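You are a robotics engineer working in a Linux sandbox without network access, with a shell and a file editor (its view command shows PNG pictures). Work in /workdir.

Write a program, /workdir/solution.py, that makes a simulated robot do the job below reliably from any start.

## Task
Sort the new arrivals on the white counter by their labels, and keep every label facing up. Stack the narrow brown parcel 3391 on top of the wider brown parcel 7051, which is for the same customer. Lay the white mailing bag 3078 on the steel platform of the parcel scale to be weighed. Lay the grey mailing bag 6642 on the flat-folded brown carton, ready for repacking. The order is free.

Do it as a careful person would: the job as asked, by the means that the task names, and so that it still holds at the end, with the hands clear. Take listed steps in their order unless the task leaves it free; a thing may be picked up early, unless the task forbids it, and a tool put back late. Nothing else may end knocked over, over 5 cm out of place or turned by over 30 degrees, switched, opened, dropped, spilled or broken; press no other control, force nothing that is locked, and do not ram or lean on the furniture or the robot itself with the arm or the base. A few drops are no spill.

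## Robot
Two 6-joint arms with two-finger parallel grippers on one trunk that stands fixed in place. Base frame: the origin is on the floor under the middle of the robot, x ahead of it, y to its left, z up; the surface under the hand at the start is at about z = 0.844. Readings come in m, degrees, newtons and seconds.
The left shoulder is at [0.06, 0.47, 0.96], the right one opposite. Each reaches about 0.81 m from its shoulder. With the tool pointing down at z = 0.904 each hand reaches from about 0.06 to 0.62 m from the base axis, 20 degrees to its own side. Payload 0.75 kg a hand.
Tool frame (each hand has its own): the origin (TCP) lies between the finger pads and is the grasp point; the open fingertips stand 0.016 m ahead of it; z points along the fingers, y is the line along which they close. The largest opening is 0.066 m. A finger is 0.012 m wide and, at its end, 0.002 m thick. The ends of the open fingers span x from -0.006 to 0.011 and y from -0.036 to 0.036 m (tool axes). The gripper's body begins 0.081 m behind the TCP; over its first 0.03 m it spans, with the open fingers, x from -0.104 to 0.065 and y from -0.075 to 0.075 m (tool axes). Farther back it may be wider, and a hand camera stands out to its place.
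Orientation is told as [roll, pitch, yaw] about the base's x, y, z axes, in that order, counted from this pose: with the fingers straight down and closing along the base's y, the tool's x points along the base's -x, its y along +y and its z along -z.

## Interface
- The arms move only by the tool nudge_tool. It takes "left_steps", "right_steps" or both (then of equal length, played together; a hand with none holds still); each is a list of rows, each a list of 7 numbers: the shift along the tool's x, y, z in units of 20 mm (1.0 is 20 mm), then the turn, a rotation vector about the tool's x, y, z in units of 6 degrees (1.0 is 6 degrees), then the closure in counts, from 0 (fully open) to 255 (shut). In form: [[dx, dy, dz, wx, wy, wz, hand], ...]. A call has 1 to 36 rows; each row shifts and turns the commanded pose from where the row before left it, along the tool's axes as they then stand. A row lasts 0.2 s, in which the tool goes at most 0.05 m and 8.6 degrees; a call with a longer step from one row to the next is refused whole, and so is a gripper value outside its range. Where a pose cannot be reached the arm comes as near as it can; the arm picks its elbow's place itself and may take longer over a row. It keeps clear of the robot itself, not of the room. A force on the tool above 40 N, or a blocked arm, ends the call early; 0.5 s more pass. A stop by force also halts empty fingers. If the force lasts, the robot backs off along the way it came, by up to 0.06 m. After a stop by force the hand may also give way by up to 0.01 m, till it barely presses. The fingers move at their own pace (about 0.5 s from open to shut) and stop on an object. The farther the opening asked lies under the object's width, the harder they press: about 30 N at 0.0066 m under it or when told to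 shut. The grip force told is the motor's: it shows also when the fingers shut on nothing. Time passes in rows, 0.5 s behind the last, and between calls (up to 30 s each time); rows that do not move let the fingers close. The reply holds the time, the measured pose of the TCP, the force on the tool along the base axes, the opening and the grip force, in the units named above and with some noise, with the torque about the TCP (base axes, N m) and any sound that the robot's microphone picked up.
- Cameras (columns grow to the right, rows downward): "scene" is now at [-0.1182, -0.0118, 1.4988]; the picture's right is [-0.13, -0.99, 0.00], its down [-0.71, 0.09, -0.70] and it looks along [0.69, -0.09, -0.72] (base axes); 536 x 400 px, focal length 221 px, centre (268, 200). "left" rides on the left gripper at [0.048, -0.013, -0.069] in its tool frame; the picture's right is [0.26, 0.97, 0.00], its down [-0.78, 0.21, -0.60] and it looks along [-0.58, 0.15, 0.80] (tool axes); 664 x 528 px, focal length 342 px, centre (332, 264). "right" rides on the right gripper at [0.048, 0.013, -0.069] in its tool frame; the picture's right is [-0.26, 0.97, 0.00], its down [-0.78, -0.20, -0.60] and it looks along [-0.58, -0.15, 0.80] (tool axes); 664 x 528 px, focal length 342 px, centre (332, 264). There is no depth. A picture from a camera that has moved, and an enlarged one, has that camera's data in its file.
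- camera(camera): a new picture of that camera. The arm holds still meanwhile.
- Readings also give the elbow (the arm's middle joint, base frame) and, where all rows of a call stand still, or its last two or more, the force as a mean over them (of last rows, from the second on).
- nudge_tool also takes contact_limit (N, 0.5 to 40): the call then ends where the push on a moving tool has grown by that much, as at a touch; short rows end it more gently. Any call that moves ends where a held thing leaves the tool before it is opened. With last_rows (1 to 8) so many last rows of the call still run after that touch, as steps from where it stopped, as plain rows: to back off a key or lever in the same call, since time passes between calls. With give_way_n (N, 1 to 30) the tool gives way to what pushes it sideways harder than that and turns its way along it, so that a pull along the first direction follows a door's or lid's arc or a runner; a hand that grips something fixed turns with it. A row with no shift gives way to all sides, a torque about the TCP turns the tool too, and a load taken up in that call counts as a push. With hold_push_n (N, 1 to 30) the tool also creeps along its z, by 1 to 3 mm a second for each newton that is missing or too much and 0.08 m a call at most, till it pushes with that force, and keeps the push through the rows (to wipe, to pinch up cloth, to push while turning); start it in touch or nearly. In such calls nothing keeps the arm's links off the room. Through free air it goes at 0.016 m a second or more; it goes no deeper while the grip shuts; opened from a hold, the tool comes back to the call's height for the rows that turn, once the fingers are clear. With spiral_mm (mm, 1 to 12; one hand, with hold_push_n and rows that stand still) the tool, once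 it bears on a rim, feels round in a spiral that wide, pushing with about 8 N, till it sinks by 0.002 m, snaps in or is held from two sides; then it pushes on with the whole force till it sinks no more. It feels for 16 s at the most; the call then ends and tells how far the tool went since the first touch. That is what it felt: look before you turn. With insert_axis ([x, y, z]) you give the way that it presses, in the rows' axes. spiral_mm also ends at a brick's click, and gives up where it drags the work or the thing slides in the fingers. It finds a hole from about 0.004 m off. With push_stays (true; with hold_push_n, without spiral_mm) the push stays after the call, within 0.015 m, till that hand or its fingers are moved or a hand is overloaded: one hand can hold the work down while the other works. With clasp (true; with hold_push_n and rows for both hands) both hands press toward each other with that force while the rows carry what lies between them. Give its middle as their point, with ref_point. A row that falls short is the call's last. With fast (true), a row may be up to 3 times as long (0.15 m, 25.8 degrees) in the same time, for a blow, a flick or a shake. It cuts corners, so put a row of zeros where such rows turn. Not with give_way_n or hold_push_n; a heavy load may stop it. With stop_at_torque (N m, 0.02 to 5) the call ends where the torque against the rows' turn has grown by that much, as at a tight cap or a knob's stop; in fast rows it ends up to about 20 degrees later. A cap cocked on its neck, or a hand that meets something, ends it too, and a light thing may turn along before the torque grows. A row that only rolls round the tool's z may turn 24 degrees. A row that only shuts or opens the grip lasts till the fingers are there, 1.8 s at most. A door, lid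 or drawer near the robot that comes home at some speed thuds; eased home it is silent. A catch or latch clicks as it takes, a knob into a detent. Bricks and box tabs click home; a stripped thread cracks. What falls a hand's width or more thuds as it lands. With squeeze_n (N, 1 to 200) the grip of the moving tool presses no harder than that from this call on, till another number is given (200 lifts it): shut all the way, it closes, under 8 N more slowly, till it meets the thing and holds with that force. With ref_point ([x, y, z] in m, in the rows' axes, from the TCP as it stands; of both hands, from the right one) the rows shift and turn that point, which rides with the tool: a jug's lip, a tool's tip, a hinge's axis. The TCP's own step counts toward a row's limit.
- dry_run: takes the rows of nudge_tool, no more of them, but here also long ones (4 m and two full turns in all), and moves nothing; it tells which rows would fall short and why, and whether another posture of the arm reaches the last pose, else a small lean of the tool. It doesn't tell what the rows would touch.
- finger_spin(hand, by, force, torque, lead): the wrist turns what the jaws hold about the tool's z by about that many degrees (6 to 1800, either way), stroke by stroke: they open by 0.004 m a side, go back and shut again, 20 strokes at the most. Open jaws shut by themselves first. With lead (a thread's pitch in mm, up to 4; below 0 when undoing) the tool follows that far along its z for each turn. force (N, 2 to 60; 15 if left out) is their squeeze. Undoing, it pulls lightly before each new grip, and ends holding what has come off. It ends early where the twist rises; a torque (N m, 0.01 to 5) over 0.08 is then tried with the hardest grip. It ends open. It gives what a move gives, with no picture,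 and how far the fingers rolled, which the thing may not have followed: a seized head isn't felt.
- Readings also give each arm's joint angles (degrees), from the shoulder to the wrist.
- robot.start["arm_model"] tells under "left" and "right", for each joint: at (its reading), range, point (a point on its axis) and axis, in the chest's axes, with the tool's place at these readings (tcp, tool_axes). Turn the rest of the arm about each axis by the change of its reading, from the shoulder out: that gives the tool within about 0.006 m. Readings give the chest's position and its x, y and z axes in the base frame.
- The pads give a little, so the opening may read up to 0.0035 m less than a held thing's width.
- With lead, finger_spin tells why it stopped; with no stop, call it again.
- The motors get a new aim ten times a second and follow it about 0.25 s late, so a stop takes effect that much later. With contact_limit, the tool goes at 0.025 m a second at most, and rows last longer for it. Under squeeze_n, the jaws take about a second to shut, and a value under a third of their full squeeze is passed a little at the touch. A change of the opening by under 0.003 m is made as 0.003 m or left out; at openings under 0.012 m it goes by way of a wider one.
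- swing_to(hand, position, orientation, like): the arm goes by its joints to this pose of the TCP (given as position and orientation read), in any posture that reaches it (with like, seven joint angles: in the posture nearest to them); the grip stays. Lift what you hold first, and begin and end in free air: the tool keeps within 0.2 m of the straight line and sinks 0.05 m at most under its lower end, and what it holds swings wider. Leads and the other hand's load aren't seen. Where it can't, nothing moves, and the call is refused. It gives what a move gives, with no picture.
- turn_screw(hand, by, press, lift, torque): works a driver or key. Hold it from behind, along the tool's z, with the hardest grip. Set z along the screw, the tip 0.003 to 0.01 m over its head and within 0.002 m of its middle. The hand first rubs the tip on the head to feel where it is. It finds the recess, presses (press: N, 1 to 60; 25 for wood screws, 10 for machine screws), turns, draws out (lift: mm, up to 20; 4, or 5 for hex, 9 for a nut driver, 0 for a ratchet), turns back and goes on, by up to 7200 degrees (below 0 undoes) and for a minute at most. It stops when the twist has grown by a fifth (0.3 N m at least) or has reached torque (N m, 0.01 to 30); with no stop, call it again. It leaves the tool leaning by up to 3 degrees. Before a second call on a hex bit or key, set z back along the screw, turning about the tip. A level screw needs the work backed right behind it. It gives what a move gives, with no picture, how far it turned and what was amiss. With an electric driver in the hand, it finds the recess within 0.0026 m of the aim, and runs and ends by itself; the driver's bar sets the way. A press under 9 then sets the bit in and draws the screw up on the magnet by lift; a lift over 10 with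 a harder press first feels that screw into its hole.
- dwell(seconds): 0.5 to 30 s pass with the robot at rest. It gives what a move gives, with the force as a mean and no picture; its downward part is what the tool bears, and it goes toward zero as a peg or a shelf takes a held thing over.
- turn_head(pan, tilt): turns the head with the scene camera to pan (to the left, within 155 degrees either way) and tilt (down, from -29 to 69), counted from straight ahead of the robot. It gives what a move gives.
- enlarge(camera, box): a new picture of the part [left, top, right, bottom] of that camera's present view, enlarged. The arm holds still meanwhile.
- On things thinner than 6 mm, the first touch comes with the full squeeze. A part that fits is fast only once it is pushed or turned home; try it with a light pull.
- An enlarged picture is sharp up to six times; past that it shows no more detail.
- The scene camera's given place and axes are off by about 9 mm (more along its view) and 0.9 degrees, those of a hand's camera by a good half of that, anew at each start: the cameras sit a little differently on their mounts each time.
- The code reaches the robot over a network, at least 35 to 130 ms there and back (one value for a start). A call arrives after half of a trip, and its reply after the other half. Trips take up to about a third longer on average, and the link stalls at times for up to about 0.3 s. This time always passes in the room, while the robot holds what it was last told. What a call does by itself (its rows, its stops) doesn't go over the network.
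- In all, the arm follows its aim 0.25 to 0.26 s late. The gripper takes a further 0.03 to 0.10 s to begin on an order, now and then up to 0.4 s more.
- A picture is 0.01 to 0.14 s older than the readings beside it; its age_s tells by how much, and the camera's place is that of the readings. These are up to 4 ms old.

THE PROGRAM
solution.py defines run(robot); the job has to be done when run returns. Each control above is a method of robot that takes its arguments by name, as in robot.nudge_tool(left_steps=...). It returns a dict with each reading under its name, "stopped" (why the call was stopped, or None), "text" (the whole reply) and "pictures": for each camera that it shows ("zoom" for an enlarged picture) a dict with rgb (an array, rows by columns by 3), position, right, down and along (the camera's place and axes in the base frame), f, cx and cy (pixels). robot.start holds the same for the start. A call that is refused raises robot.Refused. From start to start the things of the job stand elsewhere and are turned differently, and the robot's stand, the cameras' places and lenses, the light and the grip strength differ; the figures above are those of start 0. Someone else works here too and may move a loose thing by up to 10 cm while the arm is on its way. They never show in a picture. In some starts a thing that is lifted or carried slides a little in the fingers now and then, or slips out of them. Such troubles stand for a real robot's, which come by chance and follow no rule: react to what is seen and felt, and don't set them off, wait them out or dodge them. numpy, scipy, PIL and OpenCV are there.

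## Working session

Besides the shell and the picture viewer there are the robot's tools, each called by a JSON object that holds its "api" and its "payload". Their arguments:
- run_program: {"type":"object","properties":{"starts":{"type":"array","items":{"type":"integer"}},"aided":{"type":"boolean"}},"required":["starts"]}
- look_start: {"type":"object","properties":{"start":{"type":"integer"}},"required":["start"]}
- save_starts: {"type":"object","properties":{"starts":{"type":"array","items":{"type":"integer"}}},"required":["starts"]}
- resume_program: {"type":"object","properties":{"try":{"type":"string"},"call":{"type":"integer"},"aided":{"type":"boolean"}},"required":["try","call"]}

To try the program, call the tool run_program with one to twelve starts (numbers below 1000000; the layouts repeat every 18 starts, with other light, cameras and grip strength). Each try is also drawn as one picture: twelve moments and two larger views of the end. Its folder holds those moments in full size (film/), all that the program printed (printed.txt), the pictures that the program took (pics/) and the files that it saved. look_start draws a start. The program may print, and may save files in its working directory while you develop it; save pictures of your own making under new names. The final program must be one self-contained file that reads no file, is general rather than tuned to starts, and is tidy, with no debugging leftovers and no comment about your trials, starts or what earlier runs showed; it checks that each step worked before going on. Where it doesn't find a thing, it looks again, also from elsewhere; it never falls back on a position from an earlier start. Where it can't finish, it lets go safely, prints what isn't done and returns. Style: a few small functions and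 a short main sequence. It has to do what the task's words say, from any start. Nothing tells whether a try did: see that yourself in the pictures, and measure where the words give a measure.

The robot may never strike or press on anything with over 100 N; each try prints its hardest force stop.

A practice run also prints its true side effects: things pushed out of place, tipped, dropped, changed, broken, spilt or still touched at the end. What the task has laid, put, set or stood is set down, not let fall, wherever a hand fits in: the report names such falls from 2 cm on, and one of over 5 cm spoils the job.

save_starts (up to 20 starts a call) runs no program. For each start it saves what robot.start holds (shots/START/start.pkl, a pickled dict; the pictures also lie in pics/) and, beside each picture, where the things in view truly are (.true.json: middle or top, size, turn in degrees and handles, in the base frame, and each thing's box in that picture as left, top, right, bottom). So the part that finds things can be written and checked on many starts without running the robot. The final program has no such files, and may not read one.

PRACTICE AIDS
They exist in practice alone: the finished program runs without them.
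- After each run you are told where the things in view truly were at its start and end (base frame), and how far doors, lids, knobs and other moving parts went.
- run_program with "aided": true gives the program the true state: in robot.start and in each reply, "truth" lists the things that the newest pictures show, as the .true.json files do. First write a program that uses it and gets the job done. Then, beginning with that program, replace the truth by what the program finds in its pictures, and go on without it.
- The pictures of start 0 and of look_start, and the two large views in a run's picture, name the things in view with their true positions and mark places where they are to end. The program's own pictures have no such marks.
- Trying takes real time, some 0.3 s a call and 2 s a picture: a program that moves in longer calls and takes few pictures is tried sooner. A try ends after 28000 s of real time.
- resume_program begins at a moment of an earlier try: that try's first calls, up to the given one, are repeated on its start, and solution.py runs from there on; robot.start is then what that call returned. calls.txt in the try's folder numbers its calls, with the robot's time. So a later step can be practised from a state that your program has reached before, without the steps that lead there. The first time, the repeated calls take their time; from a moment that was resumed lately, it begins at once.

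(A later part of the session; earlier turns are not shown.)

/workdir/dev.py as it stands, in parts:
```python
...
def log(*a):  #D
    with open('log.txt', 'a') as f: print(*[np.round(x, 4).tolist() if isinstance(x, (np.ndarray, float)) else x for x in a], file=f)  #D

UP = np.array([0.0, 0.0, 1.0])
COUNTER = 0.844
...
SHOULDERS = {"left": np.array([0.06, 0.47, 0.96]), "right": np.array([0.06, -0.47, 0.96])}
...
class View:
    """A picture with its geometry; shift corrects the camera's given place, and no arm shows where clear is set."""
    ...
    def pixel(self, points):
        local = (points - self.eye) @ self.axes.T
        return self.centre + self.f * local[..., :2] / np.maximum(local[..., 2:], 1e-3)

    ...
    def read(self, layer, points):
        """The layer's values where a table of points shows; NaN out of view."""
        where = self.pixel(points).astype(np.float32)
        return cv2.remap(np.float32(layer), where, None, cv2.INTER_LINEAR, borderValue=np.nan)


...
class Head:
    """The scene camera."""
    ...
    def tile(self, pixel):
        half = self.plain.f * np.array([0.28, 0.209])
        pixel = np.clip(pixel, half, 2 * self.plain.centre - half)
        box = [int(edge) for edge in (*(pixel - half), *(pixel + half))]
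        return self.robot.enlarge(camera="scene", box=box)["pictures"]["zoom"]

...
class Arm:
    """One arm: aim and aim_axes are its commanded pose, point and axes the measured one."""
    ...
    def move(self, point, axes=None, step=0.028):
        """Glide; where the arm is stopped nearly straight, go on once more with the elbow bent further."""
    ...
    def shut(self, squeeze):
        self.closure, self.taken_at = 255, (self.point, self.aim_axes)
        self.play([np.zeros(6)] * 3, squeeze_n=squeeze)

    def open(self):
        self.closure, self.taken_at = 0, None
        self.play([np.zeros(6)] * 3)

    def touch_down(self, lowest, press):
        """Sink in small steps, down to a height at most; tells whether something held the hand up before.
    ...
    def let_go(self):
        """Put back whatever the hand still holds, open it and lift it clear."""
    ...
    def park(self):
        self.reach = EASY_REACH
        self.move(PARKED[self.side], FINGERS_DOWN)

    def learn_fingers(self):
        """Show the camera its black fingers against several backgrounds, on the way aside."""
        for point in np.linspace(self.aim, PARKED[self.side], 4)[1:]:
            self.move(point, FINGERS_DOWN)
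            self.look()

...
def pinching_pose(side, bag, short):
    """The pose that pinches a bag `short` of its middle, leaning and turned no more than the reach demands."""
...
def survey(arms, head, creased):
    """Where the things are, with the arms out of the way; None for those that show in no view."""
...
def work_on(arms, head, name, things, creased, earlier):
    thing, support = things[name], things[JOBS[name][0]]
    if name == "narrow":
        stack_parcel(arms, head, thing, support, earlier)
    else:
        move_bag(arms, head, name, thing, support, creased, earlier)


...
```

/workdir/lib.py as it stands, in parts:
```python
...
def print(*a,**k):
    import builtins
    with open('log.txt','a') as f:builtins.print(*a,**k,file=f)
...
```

```bash
cd /workdir && cat r8.py; echo ------; cat r5.py; echo ------; cat mkp.sh; echo -----; cat wz.py; echo ----; cat fin.py; echo ----; cat sum.py; echo; cat holds.sh; ls runs | tail -30
```

```text
def run(robot):
    a=Arm.__new__(Arm); a.robot,a.side,a.reach,a.closure,a.taken_at=robot,'right',EASY_REACH,0,None
    a.note(robot.start); a.aim=np.array([0.3607,-0.3517,0.886]); a.aim_axes=Rotation.from_rotvec([-0.6,0.4,-0.1],degrees=True).as_matrix()@a.axes
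    head=Head(robot); head.plain=View(robot.camera(camera='scene')['pictures']['scene']); head.shift=np.array(SHIFT)
    ims=[]
    def snap():
        t=head.tile(head.plain.pixel(np.array([0.38,-0.37,0.92])))['rgb']
        h=robot.camera(camera='right')['pictures']['right']['rgb']
        ims.append(np.vstack([cv2.resize(t,(400,300)),cv2.resize(h,(400,318))]))
    p0=a.aim.copy(); ax=a.aim_axes.copy()
    def shake(v,n=3):
        r=[*(np.array(v)@a.aim_axes/0.02),0,0,0]
        a.play([np.array(r)*k for k in (1,-1)*n],fast=True)
    a.move(p0+0.03*UP); shake([0,0,0.07]); a.move(p0+0.12*UP); snap()
    a.move(p0+0.02*UP); shake([0.08,0,0]); a.move(p0+0.12*UP); snap()
    a.move(p0); a.closure=200; a.play([np.zeros(6)]*3); a.move(p0-0.022*UP); a.closure=0; a.play([np.zeros(6)]*3); a.move(p0+0.12*UP); snap()
    a.move(p0-0.02*UP); a.move(a.aim+[-0.03,0,0]); a.move(p0+0.12*UP); snap()
    cv2.imwrite('seq.png',cv2.resize(np.hstack(ims)[...,::-1],None,fx=0.75,fy=0.75))
SHIFT=[0.0075, 0.0, -0.008]
------

def run(robot):
    a=Arm.__new__(Arm); a.robot,a.side,a.reach,a.closure,a.taken_at=robot,'right',EASY_REACH,0,None
    a.note(robot.start); a.aim=np.array([0.3607,-0.3517,0.886]); a.aim_axes=Rotation.from_rotvec([-0.6,0.4,-0.1],degrees=True).as_matrix()@a.axes
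    head=Head(robot); head.plain=View(robot.camera(camera='scene')['pictures']['scene']); head.shift=np.array(SHIFT)
    ims=[]
    def snap():
        t=head.tile(head.plain.pixel(np.array([0.38,-0.37,0.92])))['rgb']
        h=robot.camera(camera='right')['pictures']['right']['rgb']
        ims.append(np.vstack([cv2.resize(t,(400,300)),cv2.resize(h,(400,318))]))
    snap()
    a.move(a.aim+0.12*UP); snap()
    hanging = Place(a.point + [0.065,0,-0.02], 90)
    seen = find_bag_near(head.glance(hanging.point), hanging); print(seen and seen.point-hanging.point)
    a.move(a.aim-0.09*UP)
    a.play([[0,0,0,0,0,s*4] for s in (1,1,-1,-1,-1,-1,1,1)]); snap()
    a.move(a.aim+0.09*UP); snap()
    cv2.imwrite('seq.png',cv2.resize(np.hstack(ims)[...,::-1],None,fx=0.75,fy=0.75))
SHIFT=[0.0075, 0.0, -0.008]
------
#!/bin/bash
(cat dev.py $1; echo "VARIANT=$2") > solution.py
-----
"""python3 wz.py RUN...: final look of both bags, cropped from the last panorama"""
import sys,glob,numpy as np,cv2,re
import dev,fin
ims=[]
for run in sys.argv[1:]:
  for d in sorted(glob.glob(f'runs/{run}_start*'),key=lambda d:int(d.split('start')[1])):
    P=fin.panos(d)
    p=dev.stitch(P[-1]); v=dev.View(p)
    L=open(d+'/log.txt').read()
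    row=[]
    for k in ('platform','carton'):
        m=re.findall(r'THING %s \[(.*?)\]'%k,L)[-1]
        u=v.pixel(np.array(eval(m))).astype(int)
        im=cv2.getRectSubPix(p['rgb'],(380,300),(float(u[0]),float(u[1]-30)))
        row.append(cv2.resize(im,None,fx=0.66,fy=0.66,interpolation=cv2.INTER_AREA))
    im=np.hstack(row); cv2.putText(im,d[5:],(5,16),0,0.55,(0,0,255),2); ims.append(im)
while len(ims)%3: ims.append(ims[0]*0)
cv2.imwrite('v/wz.png',np.vstack([np.hstack(ims[i:i+3]) for i in range(0,len(ims),3)]))
----
"""python3 fin.py RUN [out]: last straight-ahead panorama of each start, cropped"""
import sys,glob,json,numpy as np,cv2
import dev
def load(f):
    j=json.load(open(f[:-4]+'.json')); j['rgb']=cv2.imread(f); return j
def panos(d):
    fs=sorted(glob.glob(d+'/pics/*.png'),key=lambda f:int(f.split('/')[-1].split('_')[0])); out=[]
    for i,f in enumerate(fs):
        if f.endswith('scene.png') and i+6<len(fs)+0 and all(g.endswith('zoom.png') for g in fs[i+1:i+7]):
            T=[load(g) for g in fs[i+1:i+7]]
            if abs(T[0]['along'][1])<0.1: out.append(T)
    return out
if __name__=='__main__':
    ims=[]
    for d in sorted(glob.glob(f'runs/{sys.argv[1]}_start*'),key=lambda d:int(d.split('start')[1])):
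        if len(sys.argv)>2 and d.split('start')[1] not in sys.argv[2:]: continue
        p=dev.stitch(panos(d)[-1]); im=p['rgb'][100:700,100:1500]
        im=cv2.resize(im,None,fx=0.68,fy=0.68,interpolation=cv2.INTER_AREA)
        cv2.putText(im,d[5:],(5,20),0,0.7,(0,0,255),2); ims.append(im)
    if len(ims)%2: ims.append(ims[0]*0)
    cv2.imwrite('v/fin.png',np.vstack([np.hstack(ims[i:i+2]) for i in range(0,len(ims),2)]))
----
import sys,glob,re
r=sys.argv[1]
for d in sorted(glob.glob(f'runs/{r}_start*'),key=lambda d:int(d.split('start')[1])):
    L=open(d+'/log.txt').read().splitlines()
    print(d[5:],'|',' / '.join(l[:90] for l in open(d+'/printed.txt').read().splitlines()[:8]),'| servo',sum(l.startswith('servo') for l in L),'pano',sum(l.startswith('panorama') for l in L),'pinch',sum(l.startswith('pinch') for l in L),'maxF',max(sum(float(x)**2 for x in re.search(r'F \[(.*?)\]',l).group(1).split(','))**.5 for l in L if ' F [' in l).__round__())

for f in runs/$1_*/log.txt; do echo -n "$(dirname ${f:5}): "; grep -o 'gap [0-9.]* [0-9.]*' $f | awk '{s=($2<0.03)?1:0; if(s&&!p){printf " | "; n=0} if(s&&(n<4)){printf "%s/%d ",$2*1000,$3} n++; p=s}'; echo; done
051_start64016
051_start64018
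051_start64019
051_start64020
051_start64028
051_start64030
052_start63006
053_start61037
053_start70002
053_start70004
053_start70006
053_start70007
053_start70010
053_start70013
053_start70019
053_start70020
053_start70022
053_start70024
053_start70025
054_start65006
054_start65015
054_start65016
054_start65018
054_start65020
054_start66006
054_start66008
054_start66010
054_start66014
055_start66006
056_start66006
```

```bash
cd /workdir && cp dev.py solution.py && python3 -c "import ast;ast.parse(open('solution.py').read())" && echo ok
```

```text
ok
```

{"api": "run_program", "payload": {"starts": [70002,80001,80002,80003,80004,80005,80006,80007,80008,80009,80010,80011]}}

```text
start 70002: the program ran to its end; ended at 152 s after 139 calls; force stops 0; side effects: none; picture: runs/057_start70002/film.png
truly, at the start (base frame, m): parcel middle [0.368, -0.059, 0.881], turned 175.0 degrees; parcel middle [0.557, -0.042, 0.891], turned -128.0 degrees; mailing bag middle [0.624, 0.198, 0.854]; scale platform top [0.399, 0.23, 0.888], turned -90.0 degrees; mailing bag middle [0.641, -0.33, 0.857]; flat-folded carton middle [0.38, -0.37, 0.847], turned -90.0 degrees; scale tare key middle [0.254, 0.15, 0.877], slid to -0.0 (shut 0.0, open 0.002); parcel scale middle [0.37, 0.23, 0.866], turned -90.0 degrees; scale power switch middle [0.255, 0.315, 0.879], turned to 12.0 degrees (shut -12.0, open 12.0)
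truly, at the end (base frame, m): parcel middle [0.562, -0.042, 0.976], turned -136.0 degrees; parcel middle [0.557, -0.042, 0.891], turned -128.0 degrees; mailing bag middle [0.396, 0.238, 0.907]; scale platform top [0.399, 0.23, 0.888], turned -90.0 degrees; mailing bag middle [0.386, -0.361, 0.881]; flat-folded carton middle [0.38, -0.37, 0.847], turned -90.0 degrees; scale power switch middle [0.255, 0.315, 0.879], turned to 12.0 degrees (shut -12.0, open 12.0); parcel scale middle [0.37, 0.23, 0.866], turned -90.0 degrees; scale tare key middle [0.254, 0.15, 0.877], slid to -0.0 (shut 0.0, open 0.002)
truly, parts that move: scale tare key slides from 0 (shut) to 2 (open) mm: -0 at the start, -0 to -0 on the way, -0 at the end; scale power switch turns from -12 (shut) to 12 (open) degrees: 12 at the start, 12 to 12 on the way, 12 at the end
All sorted.

start 80001: the program ran to its end; ended at 153 s after 144 calls; force stops 0; side effects: none; picture: runs/057_start80001/film.png
truly, at the start (base frame, m): parcel middle [0.395, 0.002, 0.881], turned -148.0 degrees; parcel middle [0.649, 0.04, 0.891], turned 95.0 degrees; mailing bag middle [0.624, 0.248, 0.854]; scale platform top [0.399, 0.28, 0.888], turned -90.0 degrees; mailing bag middle [0.638, -0.282, 0.855]; flat-folded carton middle [0.4, -0.317, 0.847], turned 93.0 degrees; scale tare key middle [0.254, 0.2, 0.877], slid to -0.0 (shut 0.0, open 0.002); parcel scale middle [0.37, 0.28, 0.866], turned -90.0 degrees; scale power switch middle [0.255, 0.365, 0.879], turned to 12.0 degrees (shut -12.0, open 12.0)
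truly, at the end (base frame, m): parcel middle [0.645, 0.043, 0.976], turned -125.0 degrees; parcel middle [0.649, 0.04, 0.891], turned 95.0 degrees; mailing bag middle [0.398, 0.279, 0.912]; scale platform top [0.399, 0.28, 0.888], turned -90.0 degrees; mailing bag middle [0.416, -0.316, 0.88]; flat-folded carton middle [0.4, -0.317, 0.847], turned 93.0 degrees; scale power switch middle [0.255, 0.365, 0.879], turned to 12.0 degrees (shut -12.0, open 12.0); parcel scale middle [0.37, 0.28, 0.866], turned -90.0 degrees; scale tare key middle [0.254, 0.2, 0.877], slid to -0.0 (shut 0.0, open 0.002)
truly, parts that move: scale tare key slides from 0 (shut) to 2 (open) mm: -0 at the start, -0 to -0 on the way, -0 at the end; scale power switch turns from -12 (shut) to 12 (open) degrees: 12 at the start, 12 to 12 on the way, 12 at the end
All sorted.

start 80002: the program ran to its end; ended at 150 s after 141 calls; force stops 0; side effects: none; picture: runs/057_start80002/film.png
truly, at the start (base frame, m): parcel middle [0.322, 0.017, 0.881], turned -62.0 degrees; parcel middle [0.623, 0.003, 0.891], turned 114.0 degrees; mailing bag middle [0.624, 0.248, 0.854]; scale platform top [0.399, 0.28, 0.888], turned -90.0 degrees; mailing bag middle [0.639, -0.285, 0.855]; flat-folded carton middle [0.427, -0.333, 0.847], turned -91.0 degrees; scale tare key middle [0.254, 0.2, 0.877], slid to -0.0 (shut 0.0, open 0.002); parcel scale middle [0.37, 0.28, 0.866], turned -90.0 degrees; scale power switch middle [0.255, 0.365, 0.879], turned to 12.0 degrees (shut -12.0, open 12.0)
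truly, at the end (base frame, m): parcel middle [0.625, 0.006, 0.976], turned -49.0 degrees; parcel middle [0.623, 0.003, 0.891], turned 114.0 degrees; mailing bag middle [0.403, 0.277, 0.907]; scale platform top [0.399, 0.28, 0.888], turned -90.0 degrees; mailing bag middle [0.432, -0.322, 0.877]; flat-folded carton middle [0.426, -0.333, 0.847], turned -91.0 degrees; scale power switch middle [0.255, 0.365, 0.879], turned to 12.0 degrees (shut -12.0, open 12.0); parcel scale middle [0.37, 0.28, 0.866], turned -90.0 degrees; scale tare key middle [0.254, 0.2, 0.877], slid to -0.0 (shut 0.0, open 0.002)
truly, parts that move: scale tare key slides from 0 (shut) to 2 (open) mm: -0 at the start, -0 to -0 on the way, -0 at the end; scale power switch turns from -12 (shut) to 12 (open) degrees: 12 at the start, 12 to 12 on the way, 12 at the end
All sorted.

start 80003: the program ran to its end; ended at 161 s after 151 calls; force stops 0; side effects: none; picture: runs/057_start80003/film.png
truly, at the start (base frame, m): parcel middle [0.321, 0.032, 0.881], turned 0.0 degrees; parcel middle [0.555, 0.028, 0.891], turned -75.0 degrees; mailing bag middle [0.624, 0.248, 0.854]; scale platform top [0.399, 0.28, 0.888], turned -90.0 degrees; mailing bag middle [0.641, -0.28, 0.857]; flat-folded carton middle [0.38, -0.32, 0.847], turned -90.0 degrees; scale tare key middle [0.254, 0.2, 0.877], slid to -0.0 (shut 0.0, open 0.002); parcel scale middle [0.37, 0.28, 0.866], turned -90.0 degrees; scale power switch middle [0.255, 0.365, 0.879], turned to 12.0 degrees (shut -12.0, open 12.0)
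truly, at the end (base frame, m): parcel middle [0.554, 0.026, 0.976], turned 76.0 degrees; parcel middle [0.555, 0.028, 0.891], turned -75.0 degrees; mailing bag middle [0.397, 0.263, 0.91]; scale platform top [0.399, 0.28, 0.888], turned -90.0 degrees; mailing bag middle [0.383, -0.315, 0.879]; flat-folded carton middle [0.38, -0.32, 0.847], turned -90.0 degrees; scale power switch middle [0.255, 0.365, 0.879], turned to 12.0 degrees (shut -12.0, open 12.0); parcel scale middle [0.37, 0.28, 0.866], turned -90.0 degrees; scale tare key middle [0.254, 0.2, 0.877], slid to -0.0 (shut 0.0, open 0.002)
truly, parts that move: scale tare key slides from 0 (shut) to 2 (open) mm: -0 at the start, -0 to -0 on the way, -0 at the end; scale power switch turns from -12 (shut) to 12 (open) degrees: 12 at the start, 12 to 12 on the way, 12 at the end
All sorted.

start 80004: the program ran to its end; ended at 152 s after 141 calls; force stops 0; side effects: none; picture: runs/057_start80004/film.png
truly, at the start (base frame, m): parcel middle [0.321, 0.046, 0.881], turned 17.0 degrees; parcel middle [0.575, 0.01, 0.891], turned -125.0 degrees; mailing bag middle [0.624, 0.249, 0.854]; scale platform top [0.399, 0.28, 0.888], turned -90.0 degrees; mailing bag middle [0.638, -0.282, 0.855]; flat-folded carton middle [0.412, -0.315, 0.847], turned 95.0 degrees; scale tare key middle [0.254, 0.2, 0.877], slid to -0.0 (shut 0.0, open 0.002); parcel scale middle [0.37, 0.28, 0.866], turned -90.0 degrees; scale power switch middle [0.255, 0.365, 0.879], turned to 12.0 degrees (shut -12.0, open 12.0)
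truly, at the end (base frame, m): parcel middle [0.566, 0.016, 0.976], turned 53.0 degrees; parcel middle [0.575, 0.01, 0.891], turned -125.0 degrees; mailing bag middle [0.395, 0.269, 0.915]; scale platform top [0.399, 0.28, 0.888], turned -90.0 degrees; mailing bag middle [0.415, -0.317, 0.873]; flat-folded carton middle [0.412, -0.315, 0.847], turned 95.0 degrees; scale power switch middle [0.255, 0.365, 0.879], turned to 12.0 degrees (shut -12.0, open 12.0); parcel scale middle [0.37, 0.28, 0.866], turned -90.0 degrees; scale tare key middle [0.254, 0.2, 0.877], slid to -0.0 (shut 0.0, open 0.002)
truly, parts that move: scale tare key slides from 0 (shut) to 2 (open) mm: -0 at the start, -0 to -0 on the way, -0 at the end; scale power switch turns from -12 (shut) to 12 (open) degrees: 12 at the start, 12 to 12 on the way, 12 at the end
All sorted.

start 80005: the program ran to its end; ended at 160 s after 146 calls; force stops 0; side effects: none; picture: runs/057_start80005/film.png
truly, at the start (base frame, m): parcel middle [0.32, 0.077, 0.881], turned -59.0 degrees; parcel middle [0.563, 0.009, 0.891], turned -94.0 degrees; mailing bag middle [0.624, 0.248, 0.854]; scale platform top [0.399, 0.28, 0.888], turned -90.0 degrees; mailing bag middle [0.638, -0.283, 0.855]; flat-folded carton middle [0.417, -0.352, 0.847], turned -79.0 degrees; scale tare key middle [0.254, 0.2, 0.877], slid to -0.0 (shut 0.0, open 0.002); parcel scale middle [0.37, 0.28, 0.866], turned -90.0 degrees; scale power switch middle [0.255, 0.365, 0.879], turned to 12.0 degrees (shut -12.0, open 12.0)
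truly, at the end (base frame, m): parcel middle [0.563, 0.012, 0.976], turned -66.0 degrees; parcel middle [0.563, 0.009, 0.891], turned -94.0 degrees; mailing bag middle [0.41, 0.272, 0.905]; scale platform top [0.399, 0.28, 0.888], turned -90.0 degrees; mailing bag middle [0.417, -0.336, 0.877]; flat-folded carton middle [0.417, -0.352, 0.847], turned -79.0 degrees; scale power switch middle [0.255, 0.365, 0.879], turned to 12.0 degrees (shut -12.0, open 12.0); parcel scale middle [0.37, 0.28, 0.866], turned -90.0 degrees; scale tare key middle [0.254, 0.2, 0.877], slid to -0.0 (shut 0.0, open 0.002)
truly, parts that move: scale tare key slides from 0 (shut) to 2 (open) mm: -0 at the start, -0 to -0 on the way, -0 at the end; scale power switch turns from -12 (shut) to 12 (open) degrees: 12 at the start, 12 to 12 on the way, 12 at the end
All sorted.

start 80006: the program ran to its end; ended at 149 s after 142 calls; force stops 0; side effects: none; picture: runs/057_start80006/film.png
truly, at the start (base frame, m): parcel middle [0.317, 0.005, 0.881], turned -75.0 degrees; parcel middle [0.55, 0.024, 0.891], turned 98.0 degrees; mailing bag middle [0.624, 0.248, 0.854]; scale platform top [0.399, 0.28, 0.888], turned -90.0 degrees; mailing bag middle [0.638, -0.282, 0.855]; flat-folded carton middle [0.368, -0.382, 0.847], turned 91.0 degrees; scale tare key middle [0.254, 0.2, 0.877], slid to -0.0 (shut 0.0, open 0.002); parcel scale middle [0.37, 0.28, 0.866], turned -90.0 degrees; scale power switch middle [0.255, 0.365, 0.879], turned to 12.0 degrees (shut -12.0, open 12.0)
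truly, at the end (base frame, m): parcel middle [0.558, 0.026, 0.976], turned -69.0 degrees; parcel middle [0.55, 0.024, 0.891], turned 98.0 degrees; mailing bag middle [0.402, 0.278, 0.92]; scale platform top [0.399, 0.28, 0.888], turned -90.0 degrees; mailing bag middle [0.367, -0.366, 0.876]; flat-folded carton middle [0.368, -0.382, 0.847], turned 91.0 degrees; scale power switch middle [0.255, 0.365, 0.879], turned to 12.0 degrees (shut -12.0, open 12.0); parcel scale middle [0.37, 0.28, 0.866], turned -90.0 degrees; scale tare key middle [0.254, 0.2, 0.877], slid to -0.0 (shut 0.0, open 0.002)
truly, parts that move: scale tare key slides from 0 (shut) to 2 (open) mm: -0 at the start, -0 to -0 on the way, -0 at the end; scale power switch turns from -12 (shut) to 12 (open) degrees: 12 at the start, 12 to 12 on the way, 12 at the end
All sorted.

start 80007: the program ran to its end; ended at 151 s after 139 calls; force stops 0; side effects: none; picture: runs/057_start80007/film.png
truly, at the start (base frame, m): parcel middle [0.398, 0.061, 0.881], turned -33.0 degrees; parcel middle [0.656, 0.034, 0.891], turned 74.0 degrees; mailing bag middle [0.624, 0.248, 0.854]; scale platform top [0.399, 0.28, 0.888], turned -90.0 degrees; mailing bag middle [0.638, -0.282, 0.855]; flat-folded carton middle [0.407, -0.285, 0.847], turned -84.0 degrees; scale tare key middle [0.254, 0.2, 0.877], slid to -0.0 (shut 0.0, open 0.002); parcel scale middle [0.37, 0.28, 0.866], turned -90.0 degrees; scale power switch middle [0.255, 0.365, 0.879], turned to 12.0 degrees (shut -12.0, open 12.0)
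truly, at the end (base frame, m): parcel middle [0.642, 0.032, 0.976], turned 53.0 degrees; parcel middle [0.656, 0.034, 0.891], turned 74.0 degrees; mailing bag middle [0.396, 0.29, 0.914]; scale platform top [0.399, 0.28, 0.888], turned -90.0 degrees; mailing bag middle [0.397, -0.277, 0.878]; flat-folded carton middle [0.407, -0.285, 0.847], turned -84.0 degrees; scale power switch middle [0.255, 0.365, 0.879], turned to 12.0 degrees (shut -12.0, open 12.0); parcel scale middle [0.37, 0.28, 0.866], turned -90.0 degrees; scale tare key middle [0.254, 0.2, 0.877], slid to -0.0 (shut 0.0, open 0.002)
truly, parts that move: scale tare key slides from 0 (shut) to 2 (open) mm: -0 at the start, -0 to -0 on the way, -0 at the end; scale power switch turns from -12 (shut) to 12 (open) degrees: 12 at the start, 12 to 12 on the way, 12 at the end
All sorted.

start 80008: the program ran to its end; ended at 172 s after 161 calls; force stops 0; side effects: none; picture: runs/057_start80008/film.png
truly, at the start (base frame, m): parcel middle [0.31, 0.034, 0.881], turned -131.0 degrees; parcel middle [0.547, 0.013, 0.891], turned -10.0 degrees; mailing bag middle [0.624, 0.248, 0.854]; scale platform top [0.399, 0.28, 0.888], turned -90.0 degrees; mailing bag middle [0.638, -0.282, 0.855]; flat-folded carton middle [0.401, -0.331, 0.847], turned 106.0 degrees; scale tare key middle [0.254, 0.2, 0.877], slid to -0.0 (shut 0.0, open 0.002); parcel scale middle [0.37, 0.28, 0.866], turned -90.0 degrees; scale power switch middle [0.255, 0.365, 0.879], turned to 12.0 degrees (shut -12.0, open 12.0)
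truly, at the end (base frame, m): parcel middle [0.551, 0.013, 0.976], turned -139.0 degrees; parcel middle [0.547, 0.013, 0.891], turned -10.0 degrees; mailing bag middle [0.412, 0.279, 0.913]; scale platform top [0.399, 0.28, 0.888], turned -90.0 degrees; mailing bag middle [0.414, -0.317, 0.88]; flat-folded carton middle [0.401, -0.331, 0.847], turned 106.0 degrees; scale power switch middle [0.255, 0.365, 0.879], turned to 12.0 degrees (shut -12.0, open 12.0); parcel scale middle [0.37, 0.28, 0.866], turned -90.0 degrees; scale tare key middle [0.254, 0.2, 0.877], slid to -0.0 (shut 0.0, open 0.002)
truly, parts that move: scale tare key slides from 0 (shut) to 2 (open) mm: -0 at the start, -0 to -0 on the way, -0 at the end; scale power switch turns from -12 (shut) to 12 (open) degrees: 12 at the start, 12 to 12 on the way, 12 at the end
Looking again: the narrow parcel is not under the hand
All sorted.

start 80009: the program ran to its end; ended at 153 s after 144 calls; force stops 0; side effects: none; picture: runs/057_start80009/film.png
truly, at the start (base frame, m): parcel middle [0.409, -0.015, 0.881], turned -24.0 degrees; parcel middle [0.63, 0.013, 0.891], turned 10.0 degrees; mailing bag middle [0.674, 0.249, 0.854]; scale platform top [0.449, 0.28, 0.888], turned -90.0 degrees; mailing bag middle [0.689, -0.283, 0.855]; flat-folded carton middle [0.467, -0.418, 0.847], turned -95.0 degrees; scale tare key middle [0.304, 0.2, 0.877], slid to -0.0 (shut 0.0, open 0.002); parcel scale middle [0.42, 0.28, 0.866], turned -90.0 degrees; scale power switch middle [0.305, 0.365, 0.879], turned to 12.0 degrees (shut -12.0, open 12.0)
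truly, at the end (base frame, m): parcel middle [0.626, 0.01, 0.976], turned 46.0 degrees; parcel middle [0.63, 0.013, 0.891], turned 10.0 degrees; mailing bag middle [0.443, 0.291, 0.906]; scale platform top [0.449, 0.28, 0.888], turned -90.0 degrees; mailing bag middle [0.49, -0.403, 0.881]; flat-folded carton middle [0.463, -0.418, 0.847], turned -95.0 degrees; scale power switch middle [0.305, 0.365, 0.879], turned to 12.0 degrees (shut -12.0, open 12.0); parcel scale middle [0.42, 0.28, 0.866], turned -90.0 degrees; scale tare key middle [0.304, 0.2, 0.877], slid to -0.0 (shut 0.0, open 0.002)
truly, parts that move: scale tare key slides from 0 (shut) to 2 (open) mm: -0 at the start, -0 to -0 on the way, -0 at the end; scale power switch turns from -12 (shut) to 12 (open) degrees: 12 at the start, 12 to 12 on the way, 12 at the end
All sorted.

start 80010: the program ran to its end; ended at 150 s after 146 calls; force stops 0; side effects: none; picture: runs/057_start80010/film.png
truly, at the start (base frame, m): parcel middle [0.368, -0.059, 0.881], turned 175.0 degrees; parcel middle [0.557, -0.042, 0.891], turned -128.0 degrees; mailing bag middle [0.624, 0.199, 0.854]; scale platform top [0.399, 0.23, 0.888], turned -90.0 degrees; mailing bag middle [0.641, -0.33, 0.857]; flat-folded carton middle [0.38, -0.37, 0.847], turned -90.0 degrees; scale tare key middle [0.254, 0.15, 0.877], slid to -0.0 (shut 0.0, open 0.002); parcel scale middle [0.37, 0.23, 0.866], turned -90.0 degrees; scale power switch middle [0.255, 0.315, 0.879], turned to 12.0 degrees (shut -12.0, open 12.0)
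truly, at the end (base frame, m): parcel middle [0.567, -0.042, 0.976], turned -130.0 degrees; parcel middle [0.557, -0.042, 0.891], turned -128.0 degrees; mailing bag middle [0.409, 0.231, 0.911]; scale platform top [0.399, 0.23, 0.888], turned -90.0 degrees; mailing bag middle [0.379, -0.355, 0.882]; flat-folded carton middle [0.38, -0.37, 0.847], turned -90.0 degrees; scale power switch middle [0.255, 0.315, 0.879], turned to 12.0 degrees (shut -12.0, open 12.0); parcel scale middle [0.37, 0.23, 0.866], turned -90.0 degrees; scale tare key middle [0.254, 0.15, 0.877], slid to -0.0 (shut 0.0, open 0.002)
truly, parts that move: scale tare key slides from 0 (shut) to 2 (open) mm: -0 at the start, -0 to -0 on the way, -0 at the end; scale power switch turns from -12 (shut) to 12 (open) degrees: 12 at the start, 12 to 12 on the way, 12 at the end
All sorted.

start 80011: the program ran to its end; ended at 162 s after 148 calls; force stops 0; side effects: none; picture: runs/057_start80011/film.png
truly, at the start (base frame, m): parcel middle [0.466, 0.11, 0.881], turned -46.0 degrees; parcel middle [0.679, 0.057, 0.891], turned -68.0 degrees; mailing bag middle [0.624, 0.298, 0.854]; scale platform top [0.399, 0.33, 0.888], turned -90.0 degrees; mailing bag middle [0.638, -0.232, 0.855]; flat-folded carton middle [0.396, -0.331, 0.847], turned -77.0 degrees; scale tare key middle [0.254, 0.25, 0.877], slid to -0.0 (shut 0.0, open 0.002); parcel scale middle [0.37, 0.33, 0.866], turned -90.0 degrees; scale power switch middle [0.255, 0.415, 0.879], turned to 12.0 degrees (shut -12.0, open 12.0)
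truly, at the end (base frame, m): parcel middle [0.68, 0.063, 0.976], turned -123.0 degrees; parcel middle [0.679, 0.057, 0.891], turned -68.0 degrees; mailing bag middle [0.399, 0.336, 0.907]; mailing bag middle [0.386, -0.324, 0.873]; flat-folded carton middle [0.396, -0.331, 0.847], turned -77.0 degrees; scale power switch middle [0.255, 0.415, 0.879], turned to 12.0 degrees (shut -12.0, open 12.0); parcel scale middle [0.37, 0.33, 0.866], turned -90.0 degrees; scale tare key middle [0.254, 0.25, 0.877], slid to -0.0 (shut 0.0, open 0.002)
truly, parts that move: scale tare key slides from 0 (shut) to 2 (open) mm: -0 at the start, -0 to -0 on the way, -0 at the end; scale power switch turns from -12 (shut) to 12 (open) degrees: 12 at the start, 12 to 12 on the way, 12 at the end
All sorted.
```

```bash
cd /workdir && python3 wz.py 057 && python3 sum.py 057 && bash holds.sh 057
```

```text
057_start70002 | All sorted. | servo 3 pano 4 pinch 2 maxF 34
057_start80001 | All sorted. | servo 5 pano 4 pinch 2 maxF 30
057_start80002 | All sorted. | servo 5 pano 4 pinch 2 maxF 35
057_start80003 | All sorted. | servo 7 pano 4 pinch 2 maxF 36
057_start80004 | All sorted. | servo 4 pano 4 pinch 2 maxF 28
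057_start80005 | All sorted. | servo 5 pano 4 pinch 2 maxF 34
057_start80006 | All sorted. | servo 4 pano 4 pinch 2 maxF 37
057_start80007 | All sorted. | servo 3 pano 4 pinch 2 maxF 36
057_start80008 | Looking again: the narrow parcel is not under the hand / All sorted. | servo 5 pano 5 pinch 2 maxF 35
057_start80009 | All sorted. | servo 4 pano 4 pinch 2 maxF 34
057_start80010 | All sorted. | servo 6 pano 4 pinch 2 maxF 31
057_start80011 | All sorted. | servo 5 pano 4 pinch 2 maxF 37
057_start70002:  | 18.2/24 18.1/24 18.2/24 18.2/24  | 11.6/24 11/23 11/22 11/23 
057_start80001:  | 19.2/32 18.7/31 18.7/30 18.7/30  | 13.4/32 12.2/30 12.7/32 12.2/30 
057_start80002:  | 9.8/30 9.6/30 9.6/30 9.6/30  | 14.6/22 10.6/32 11.5/32 11/32 
057_start80003:  | 19.8/21 18.5/19 9.4/23 3.1/22  | 10.7/18 9.9/17 10.4/18 11.2/19 
057_start80004:  | 11.5/32 10.9/31 11.2/31 11.2/31  | 13/31 12.4/28 12.1/27 12.1/27 
057_start80005:  | 11.2/30 10.6/28 10.1/26 10.1/26  | 10.4/28 10.1/28 10.1/28 9.5/26 
057_start80006:  | 11.9/31 7.3/30 7.3/30 7/29  | 14.3/29 10/31 10/28 10/29 
057_start80007:  | 11.7/28 11.7/28 11.7/28 11.7/29  | 12.9/28 11.4/27 11.4/27 11.4/25 
057_start80008:  | 12.9/22 12.2/20 10.2/15 10.2/15  | 14.8/21 14.3/19 13.9/19 13.9/19 
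057_start80009:  | 22.3/21 21.8/20 21.8/19 21.6/19  | 13.9/19 5.9/16 2.2/7 2.2/7 
057_start80010:  | 11.2/32 9.9/27 9.5/26 9.5/27  | 10.9/33 9.4/33 7.7/33 6.5/32 
057_start80011:  | 11.7/30 11.4/29 11.4/29 11.4/29  | 12.6/32 12/33 12.6/33 12.3/33 
```

View /workdir/v/wz.png

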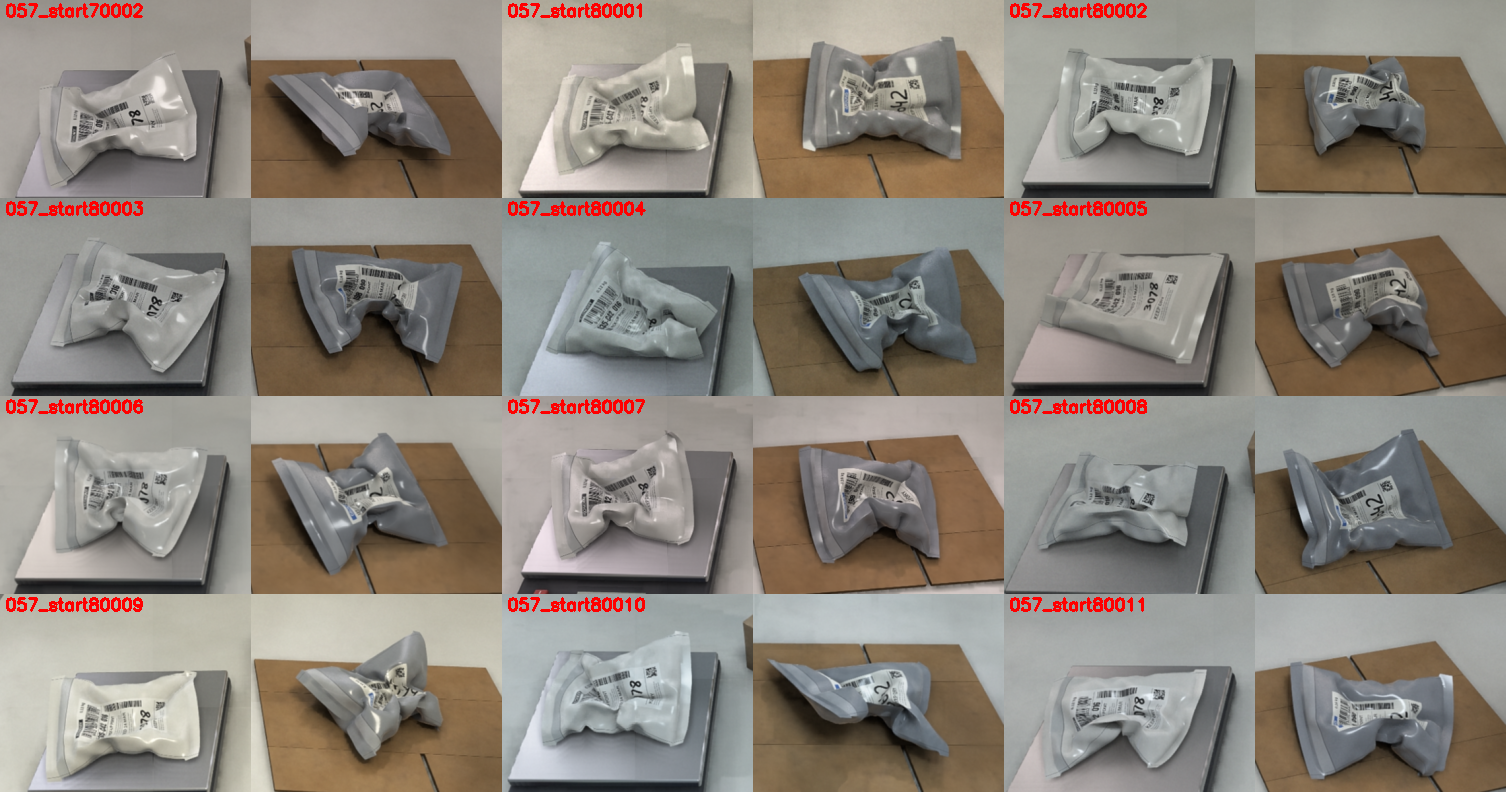

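```bash
cd /workdir && wc -c q?.py r?.py p1?.py && cat r7.py && echo ---- && cat r6.py && echo ---- && cat r3.py
```

```text
 1640 q1.py
 1975 q2.py
 1511 q3.py
 1923 q4.py
 1533 q5.py
 1331 r1.py
 1302 r2.py
 1888 r3.py
  787 r4.py
 1071 r5.py
 2190 r6.py
 1235 r7.py
 1275 r8.py
  730 rs.py
 1678 p10.py
 1913 p11.py
 1441 p12.py
 1464 p13.py
  695 p14.py
27582 total

import os
VAR=int(os.getcwd().split('start')[1])//1000
H={65:0.07,66:0.10}[VAR]
def run(robot):
    arms = {side: Arm(robot, side) for side in SHOULDERS};head=Head(robot)
    arm=arms['right']; arm.learn_fingers()
    things=survey(arms,head,{})
    target=things['carton']; ims=[]
    def snap(p):
        t=head.tile(head.plain.pixel(p-head.shift));v=View(t,head.shift);u=v.pixel(p+0.03*UP)
        ims.append(cv2.resize(cv2.getRectSubPix(t['rgb'],(380,300),(float(u[0]),float(u[1]))),(266,210),interpolation=cv2.INTER_AREA))
    try:
        bag=hover_over_bag(arm,head,things['grey'],0.044); pinch_bag(arm,bag,0.044)
        along, across = bag_directions(arm.side, bag)
        offset = (arm.taken_at[0] - bag.point) * [1, 1, 0] + 0.008 * along
        arm.move(np.array([*(arm.aim-0.02*across)[:2],target.point[2]+H+0.015]),step=0.012)
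        arm.move(target.point+offset+(0.005 if VAR==65 else 0.015)*across+(H+0.008)*UP,step=0.012)
        snap(target.point)
        arm.move(target.point+offset+0.036*UP,step=0.012)
        arm.open(); arm.move(arm.aim+0.12*UP)
    except Setback as e:
        print(e); arm.let_go(); snap(target.point)
    arm.park(); snap(target.point)
    cv2.imwrite('g0.png',np.hstack(ims)[...,::-1])
----

import os
VAR=int(os.getcwd().split('start')[1])//1000
PATHS={
 61:((0.075,0.13,0),(-0.008,0.078,0),(0.018,0.04,-12)),
 62:((0.075,0.13,0),(-0.008,0.078,12),(0.018,0.04,12),(0.018,0.034,-18)),
 64:((0.075,0.13,0),(-0.008,0.078,0),(0.018,0.04,0)),
 63:((0.075,0.13,0),(-0.008,0.078,12),(0.018,0.04,12)),
}
SHORT={63:0.034}
def lay_bag(arm, head, bag, target, find_target):
    along, across = bag_directions(arm.side, bag)
    pinch, axes = arm.taken_at
    offset = (pinch - bag.point) * [1, 1, 0] + 0.008 * along
    arm.move(target.point + offset + 0.085 * across + CARRY * UP, step=0.018)
    for beyond, height, tilt in PATHS[VAR]:
        tilted = Rotation.from_rotvec(tilt * np.cross(UP, across), degrees=True).as_matrix() @ axes
        arm.move(target.point + offset + beyond * across + height * UP, tilted, 0.012)
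    arm.open()
    arm.move(arm.aim + 0.12 * UP)
_p=pinch_bag
def pinch_bag(arm,head,bag,short): return _p(arm,head,bag,SHORT.get(VAR,short))
def side(arms,p,name):
    a=arms['right']; a.reach=FULL_REACH
    a.move(np.array([0.3,p[1]-0.2,1.12]),leaning(90,45)); a.move(np.array([p[0],p[1]-0.22,0.91]),leaning(90,48))
    pic=a.robot.camera(camera='right')["pictures"]['right']
    v=View(pic)
    x,z=np.meshgrid(np.arange(-0.14,0.14,0.0006),np.arange(0.12,-0.05,-0.0006))
    P=np.dstack([p[0]+x,np.full_like(x,p[1]),0.85+z])
    im=cv2.remap(pic['rgb'],v.pixel(P).astype(np.float32),None,cv2.INTER_LINEAR)
    cv2.imwrite(name+'.png',im[...,::-1])
def run(robot):
    arms = {side: Arm(robot, side) for side in SHOULDERS};head=Head(robot)
    for a in arms.values(): a.learn_fingers()
    things=survey(arms,head,{})
    ims=[]
    for name,sup,sd in (('white','platform','left'),('grey','carton','right')):
        try: work_on(arms,head,name,things,{},0)
        except Setback as e:
            print(name,e); arms[sd].let_go()
        arms[sd].park()
        p=things[sup].point
        t=head.tile(head.plain.pixel(p-head.shift));v=View(t,head.shift);u=v.pixel(p+0.03*UP)
        ims.append(cv2.resize(cv2.getRectSubPix(t['rgb'],(380,300),(float(u[0]),float(u[1]))),(266,210),interpolation=cv2.INTER_AREA))
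    cv2.imwrite('g0.png',np.hstack(ims)[...,::-1])
----

import os
VAR=int(os.getcwd().split('start')[1])//1000
PATHS={
 61:((0.075,0.13,0),(-0.008,0.078,0),(0.018,0.04,-12)),
 62:((0.075,0.13,0),(-0.008,0.078,12),(0.018,0.04,12),(0.018,0.034,-18)),
 63:((0.075,0.13,0),(-0.008,0.078,12),(0.018,0.04,12)),
}
SHORT={63:0.034}
def lay_bag(arm, head, bag, target, find_target):
    along, across = bag_directions(arm.side, bag)
    pinch, axes = arm.taken_at
    offset = (pinch - bag.point) * [1, 1, 0] + 0.008 * along
    arm.move(target.point + offset + 0.085 * across + CARRY * UP, step=0.018)
    for beyond, height, tilt in PATHS[VAR]:
        tilted = Rotation.from_rotvec(tilt * np.cross(UP, across), degrees=True).as_matrix() @ axes
        arm.move(target.point + offset + beyond * across + height * UP, tilted, 0.012)
    arm.open()
    arm.move(arm.aim + 0.12 * UP)
_p=pinch_bag
def pinch_bag(arm,head,bag,short): return _p(arm,head,bag,SHORT.get(VAR,short))
def side(arms,p,name):
    a=arms['right']; a.reach=FULL_REACH
    a.move(np.array([0.3,p[1]-0.2,1.12]),leaning(90,45)); a.move(np.array([p[0],p[1]-0.22,0.91]),leaning(90,48))
    pic=a.robot.camera(camera='right')["pictures"]['right']
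    v=View(pic)
    x,z=np.meshgrid(np.arange(-0.14,0.14,0.0006),np.arange(0.12,-0.05,-0.0006))
    P=np.dstack([p[0]+x,np.full_like(x,p[1]),0.85+z])
    im=cv2.remap(pic['rgb'],v.pixel(P).astype(np.float32),None,cv2.INTER_LINEAR)
    cv2.imwrite(name+'.png',im[...,::-1])
def run(robot):
    arms = {side: Arm(robot, side) for side in SHOULDERS};head=Head(robot)
    arms['right'].learn_fingers()
    things=survey(arms,head,{})
    work_on(arms,head,'grey',things,{},0)
    arms['right'].park()
    p=things['carton'].point
    t=head.tile(head.plain.pixel(p-head.shift));v=View(t,head.shift);u=v.pixel(p+0.03*UP)
    cv2.imwrite('g0.png',cv2.getRectSubPix(t['rgb'],(400,283),(float(u[0]),float(u[1])))[...,::-1])
    side(arms,p,'side')
```

```bash
cd /workdir && grep -n -i "squeeze\|VARIANT\b.*=\|closure\|^[A-Z]*=" q?.py r1.py r2.py p*.py | cut -c1-190 | head -60; cat mont.py | head -20
```

```text
q2.py:15:    arm.closure, arm.taken_at = 255, (arm.point, arm.aim_axes)
q2.py:16:    arm.play([np.zeros(6)] * 3, squeeze_n=sq,**({'hold_push_n':push} if push else {}))
q2.py:29:V={9:dict(dx=-0.044),10:dict(dx=-0.04,extra=0.006),11:dict(dx=-0.04,extra=0.006,outset=0.065),12:dict(dx=-0.04,sq=200)}
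q3.py:12:    arm.closure, arm.taken_at = 255, (arm.point, arm.aim_axes)
q3.py:13:    arm.play([np.zeros(6)] * 3, squeeze_n=sq)
q3.py:26:V={19:dict(high=0.14),20:dict(high=0.14,back=-0.035,land=-12,over=-0.005)}
q4.py:18:    arm.closure, arm.taken_at = 255, (arm.point, arm.aim_axes)
q4.py:19:    arm.play([np.zeros(6)] * 3, squeeze_n=sq)
q4.py:32:B=dict(high=0.14,back=-0.022,land=-12,over=-0.018)
q4.py:33:V={21:dict(B,dx=-0.031),22:dict(B,dx=-0.054),23:dict(B,dx=-0.068)}
q5.py:12:    arm.closure, arm.taken_at = 255, (arm.point, arm.aim_axes)
q5.py:13:    arm.play([np.zeros(6)] * 3, squeeze_n=sq)
q5.py:24:S=[(0.11,0.17,0),(0.10,0.125,0),(0.07,0.085,0),(0.035,0.055,0),(0.0,0.04,0)]
q5.py:25:A=[(0.08,0.17,0),(0.07,0.135,0),(-0.015,0.085,12),(0.018,0.04,12)]
q5.py:26:V={24:dict(dx=-0.062,path=S),25:dict(dx=-0.056,path=A),26:dict(dx=-0.044,path=A)}
r1.py:19:    arms=mkarms(robot);a=arms['right'];a.closure=255
p10.py:8:    arm.closure=cnt(gap)
p11.py:2:    arm.closure=shut
p11.py:11:    arm.closure=0
p12.py:8:    arm.closure=0
p13.py:8:    arm.closure=0
p14.py:9:    go('sq200',[z(255)]*2,squeeze_n=200)
p14.py:11:    go('sq20',[z(255)]*2,squeeze_n=20)
p14.py:12:    go('sq200',[z(255)]*2,squeeze_n=200)
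p5.py:4:    arm=Arm.__new__(Arm);arm.robot,arm.side,arm.closure=robot,side,0;arm.note(s);arm.aim,arm.aim_axes=arm.point,arm.axes
p5.py:5:    o=Arm.__new__(Arm);o.robot,o.side,o.closure=robot,other,0;o.note(s);o.aim,o.aim_axes=o.point,o.axes
p8.py:12:    A.go(A.p,g=255,still=3,squeeze_n=sq);res(robot,st,A,v,name+' shut')
p8.py:25:    A.go(e+Z*0.06,step=0.02);A.go(e-Z*0.003,step=0.01);A.go(A.p,g=255,still=3,squeeze_n=sq);res(robot,st,A,c,name+' shut')
p9.py:7:    arm.closure=cnt(gap)
p9.py:25:    arm.closure=cnt(gap)
plans.py:4:L=[]
px.py:18:X=np.array([1.,0,0]);Y=np.array([0,1.,0])
import sys,cv2,numpy as np
out=sys.argv[1];cols=int(sys.argv[2]);W=int(sys.argv[3]);fs=sys.argv[4:]
ims=[]
i0=cv2.imread(fs[0]);H=int(W*i0.shape[0]/i0.shape[1])
for f in fs:
    im=cv2.imread(f)
    s=min(W/im.shape[1],H/im.shape[0]);im=cv2.resize(im,None,fx=s,fy=s,interpolation=cv2.INTER_AREA if s<1 else cv2.INTER_CUBIC)
    c=np.zeros((H,W,3),np.uint8);c[:im.shape[0],:im.shape[1]]=im[:H,:W]
    cv2.putText(c,'/'.join(f.split('/')[-3::2]) if f.count('/')>=2 else f,(4,14),0,0.45,(0,0,255),1);ims.append(c)
while len(ims)%cols:ims.append(ims[0]*0)
cv2.imwrite(out,np.vstack([np.hstack(ims[i:i+cols]) for i in range(0,len(ims),cols)]))
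```

```bash
cd /workdir && cat > s1.py <<'EOF'

import os
VAR=int(os.getcwd().split('start')[1])//1000
VARS={81:(0.046,0.050,30),82:(0.066,0.044,10),83:(0.034,0.050,30)}
GAP,SHORT,SQ=VARS[VAR]
def pinch_bag(arm, bag, short):
    arm.closure=int(255*(1-GAP/0.066))
    for nearer in (0.0, 0.008):
        point, axes = pinching_pose(arm.side, bag, SHORT + nearer)
        for height, step in ((0.085, 0.015), (0.05, 0.015), (0.0, 0.01)):
            arm.move(point + height * UP, axes, step)
        arm.touch_down(COUNTER - 0.01, 0.012)
        log('down', (arm.point[2] - COUNTER) * 1000)
        if arm.point[2] < bag.point[2] - 0.002:
            break
    arm.shut(squeeze=SQ)
def run(robot):
    arms = {side: Arm(robot, side) for side in SHOULDERS};head=Head(robot)
    for a in arms.values(): a.learn_fingers()
    things=survey(arms,head,{})
    ims=[]
    for name,sup,sd in (('white','platform','left'),('grey','carton','right')):
        try: work_on(arms,head,name,things,{},0)
        except Setback as e:
            print(name,e); arms[sd].let_go()
        arms[sd].park()
        p=things[sup].point
        t=head.tile(head.plain.pixel(p-head.shift));v=View(t,head.shift);u=v.pixel(p+0.03*UP)
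        ims.append(cv2.resize(cv2.getRectSubPix(t['rgb'],(380,300),(float(u[0]),float(u[1]))),(266,210),interpolation=cv2.INTER_AREA))
    cv2.imwrite('g0.png',np.hstack(ims)[...,::-1])
EOF
cat dev.py s1.py > solution.py
```

```text
(no output)
```

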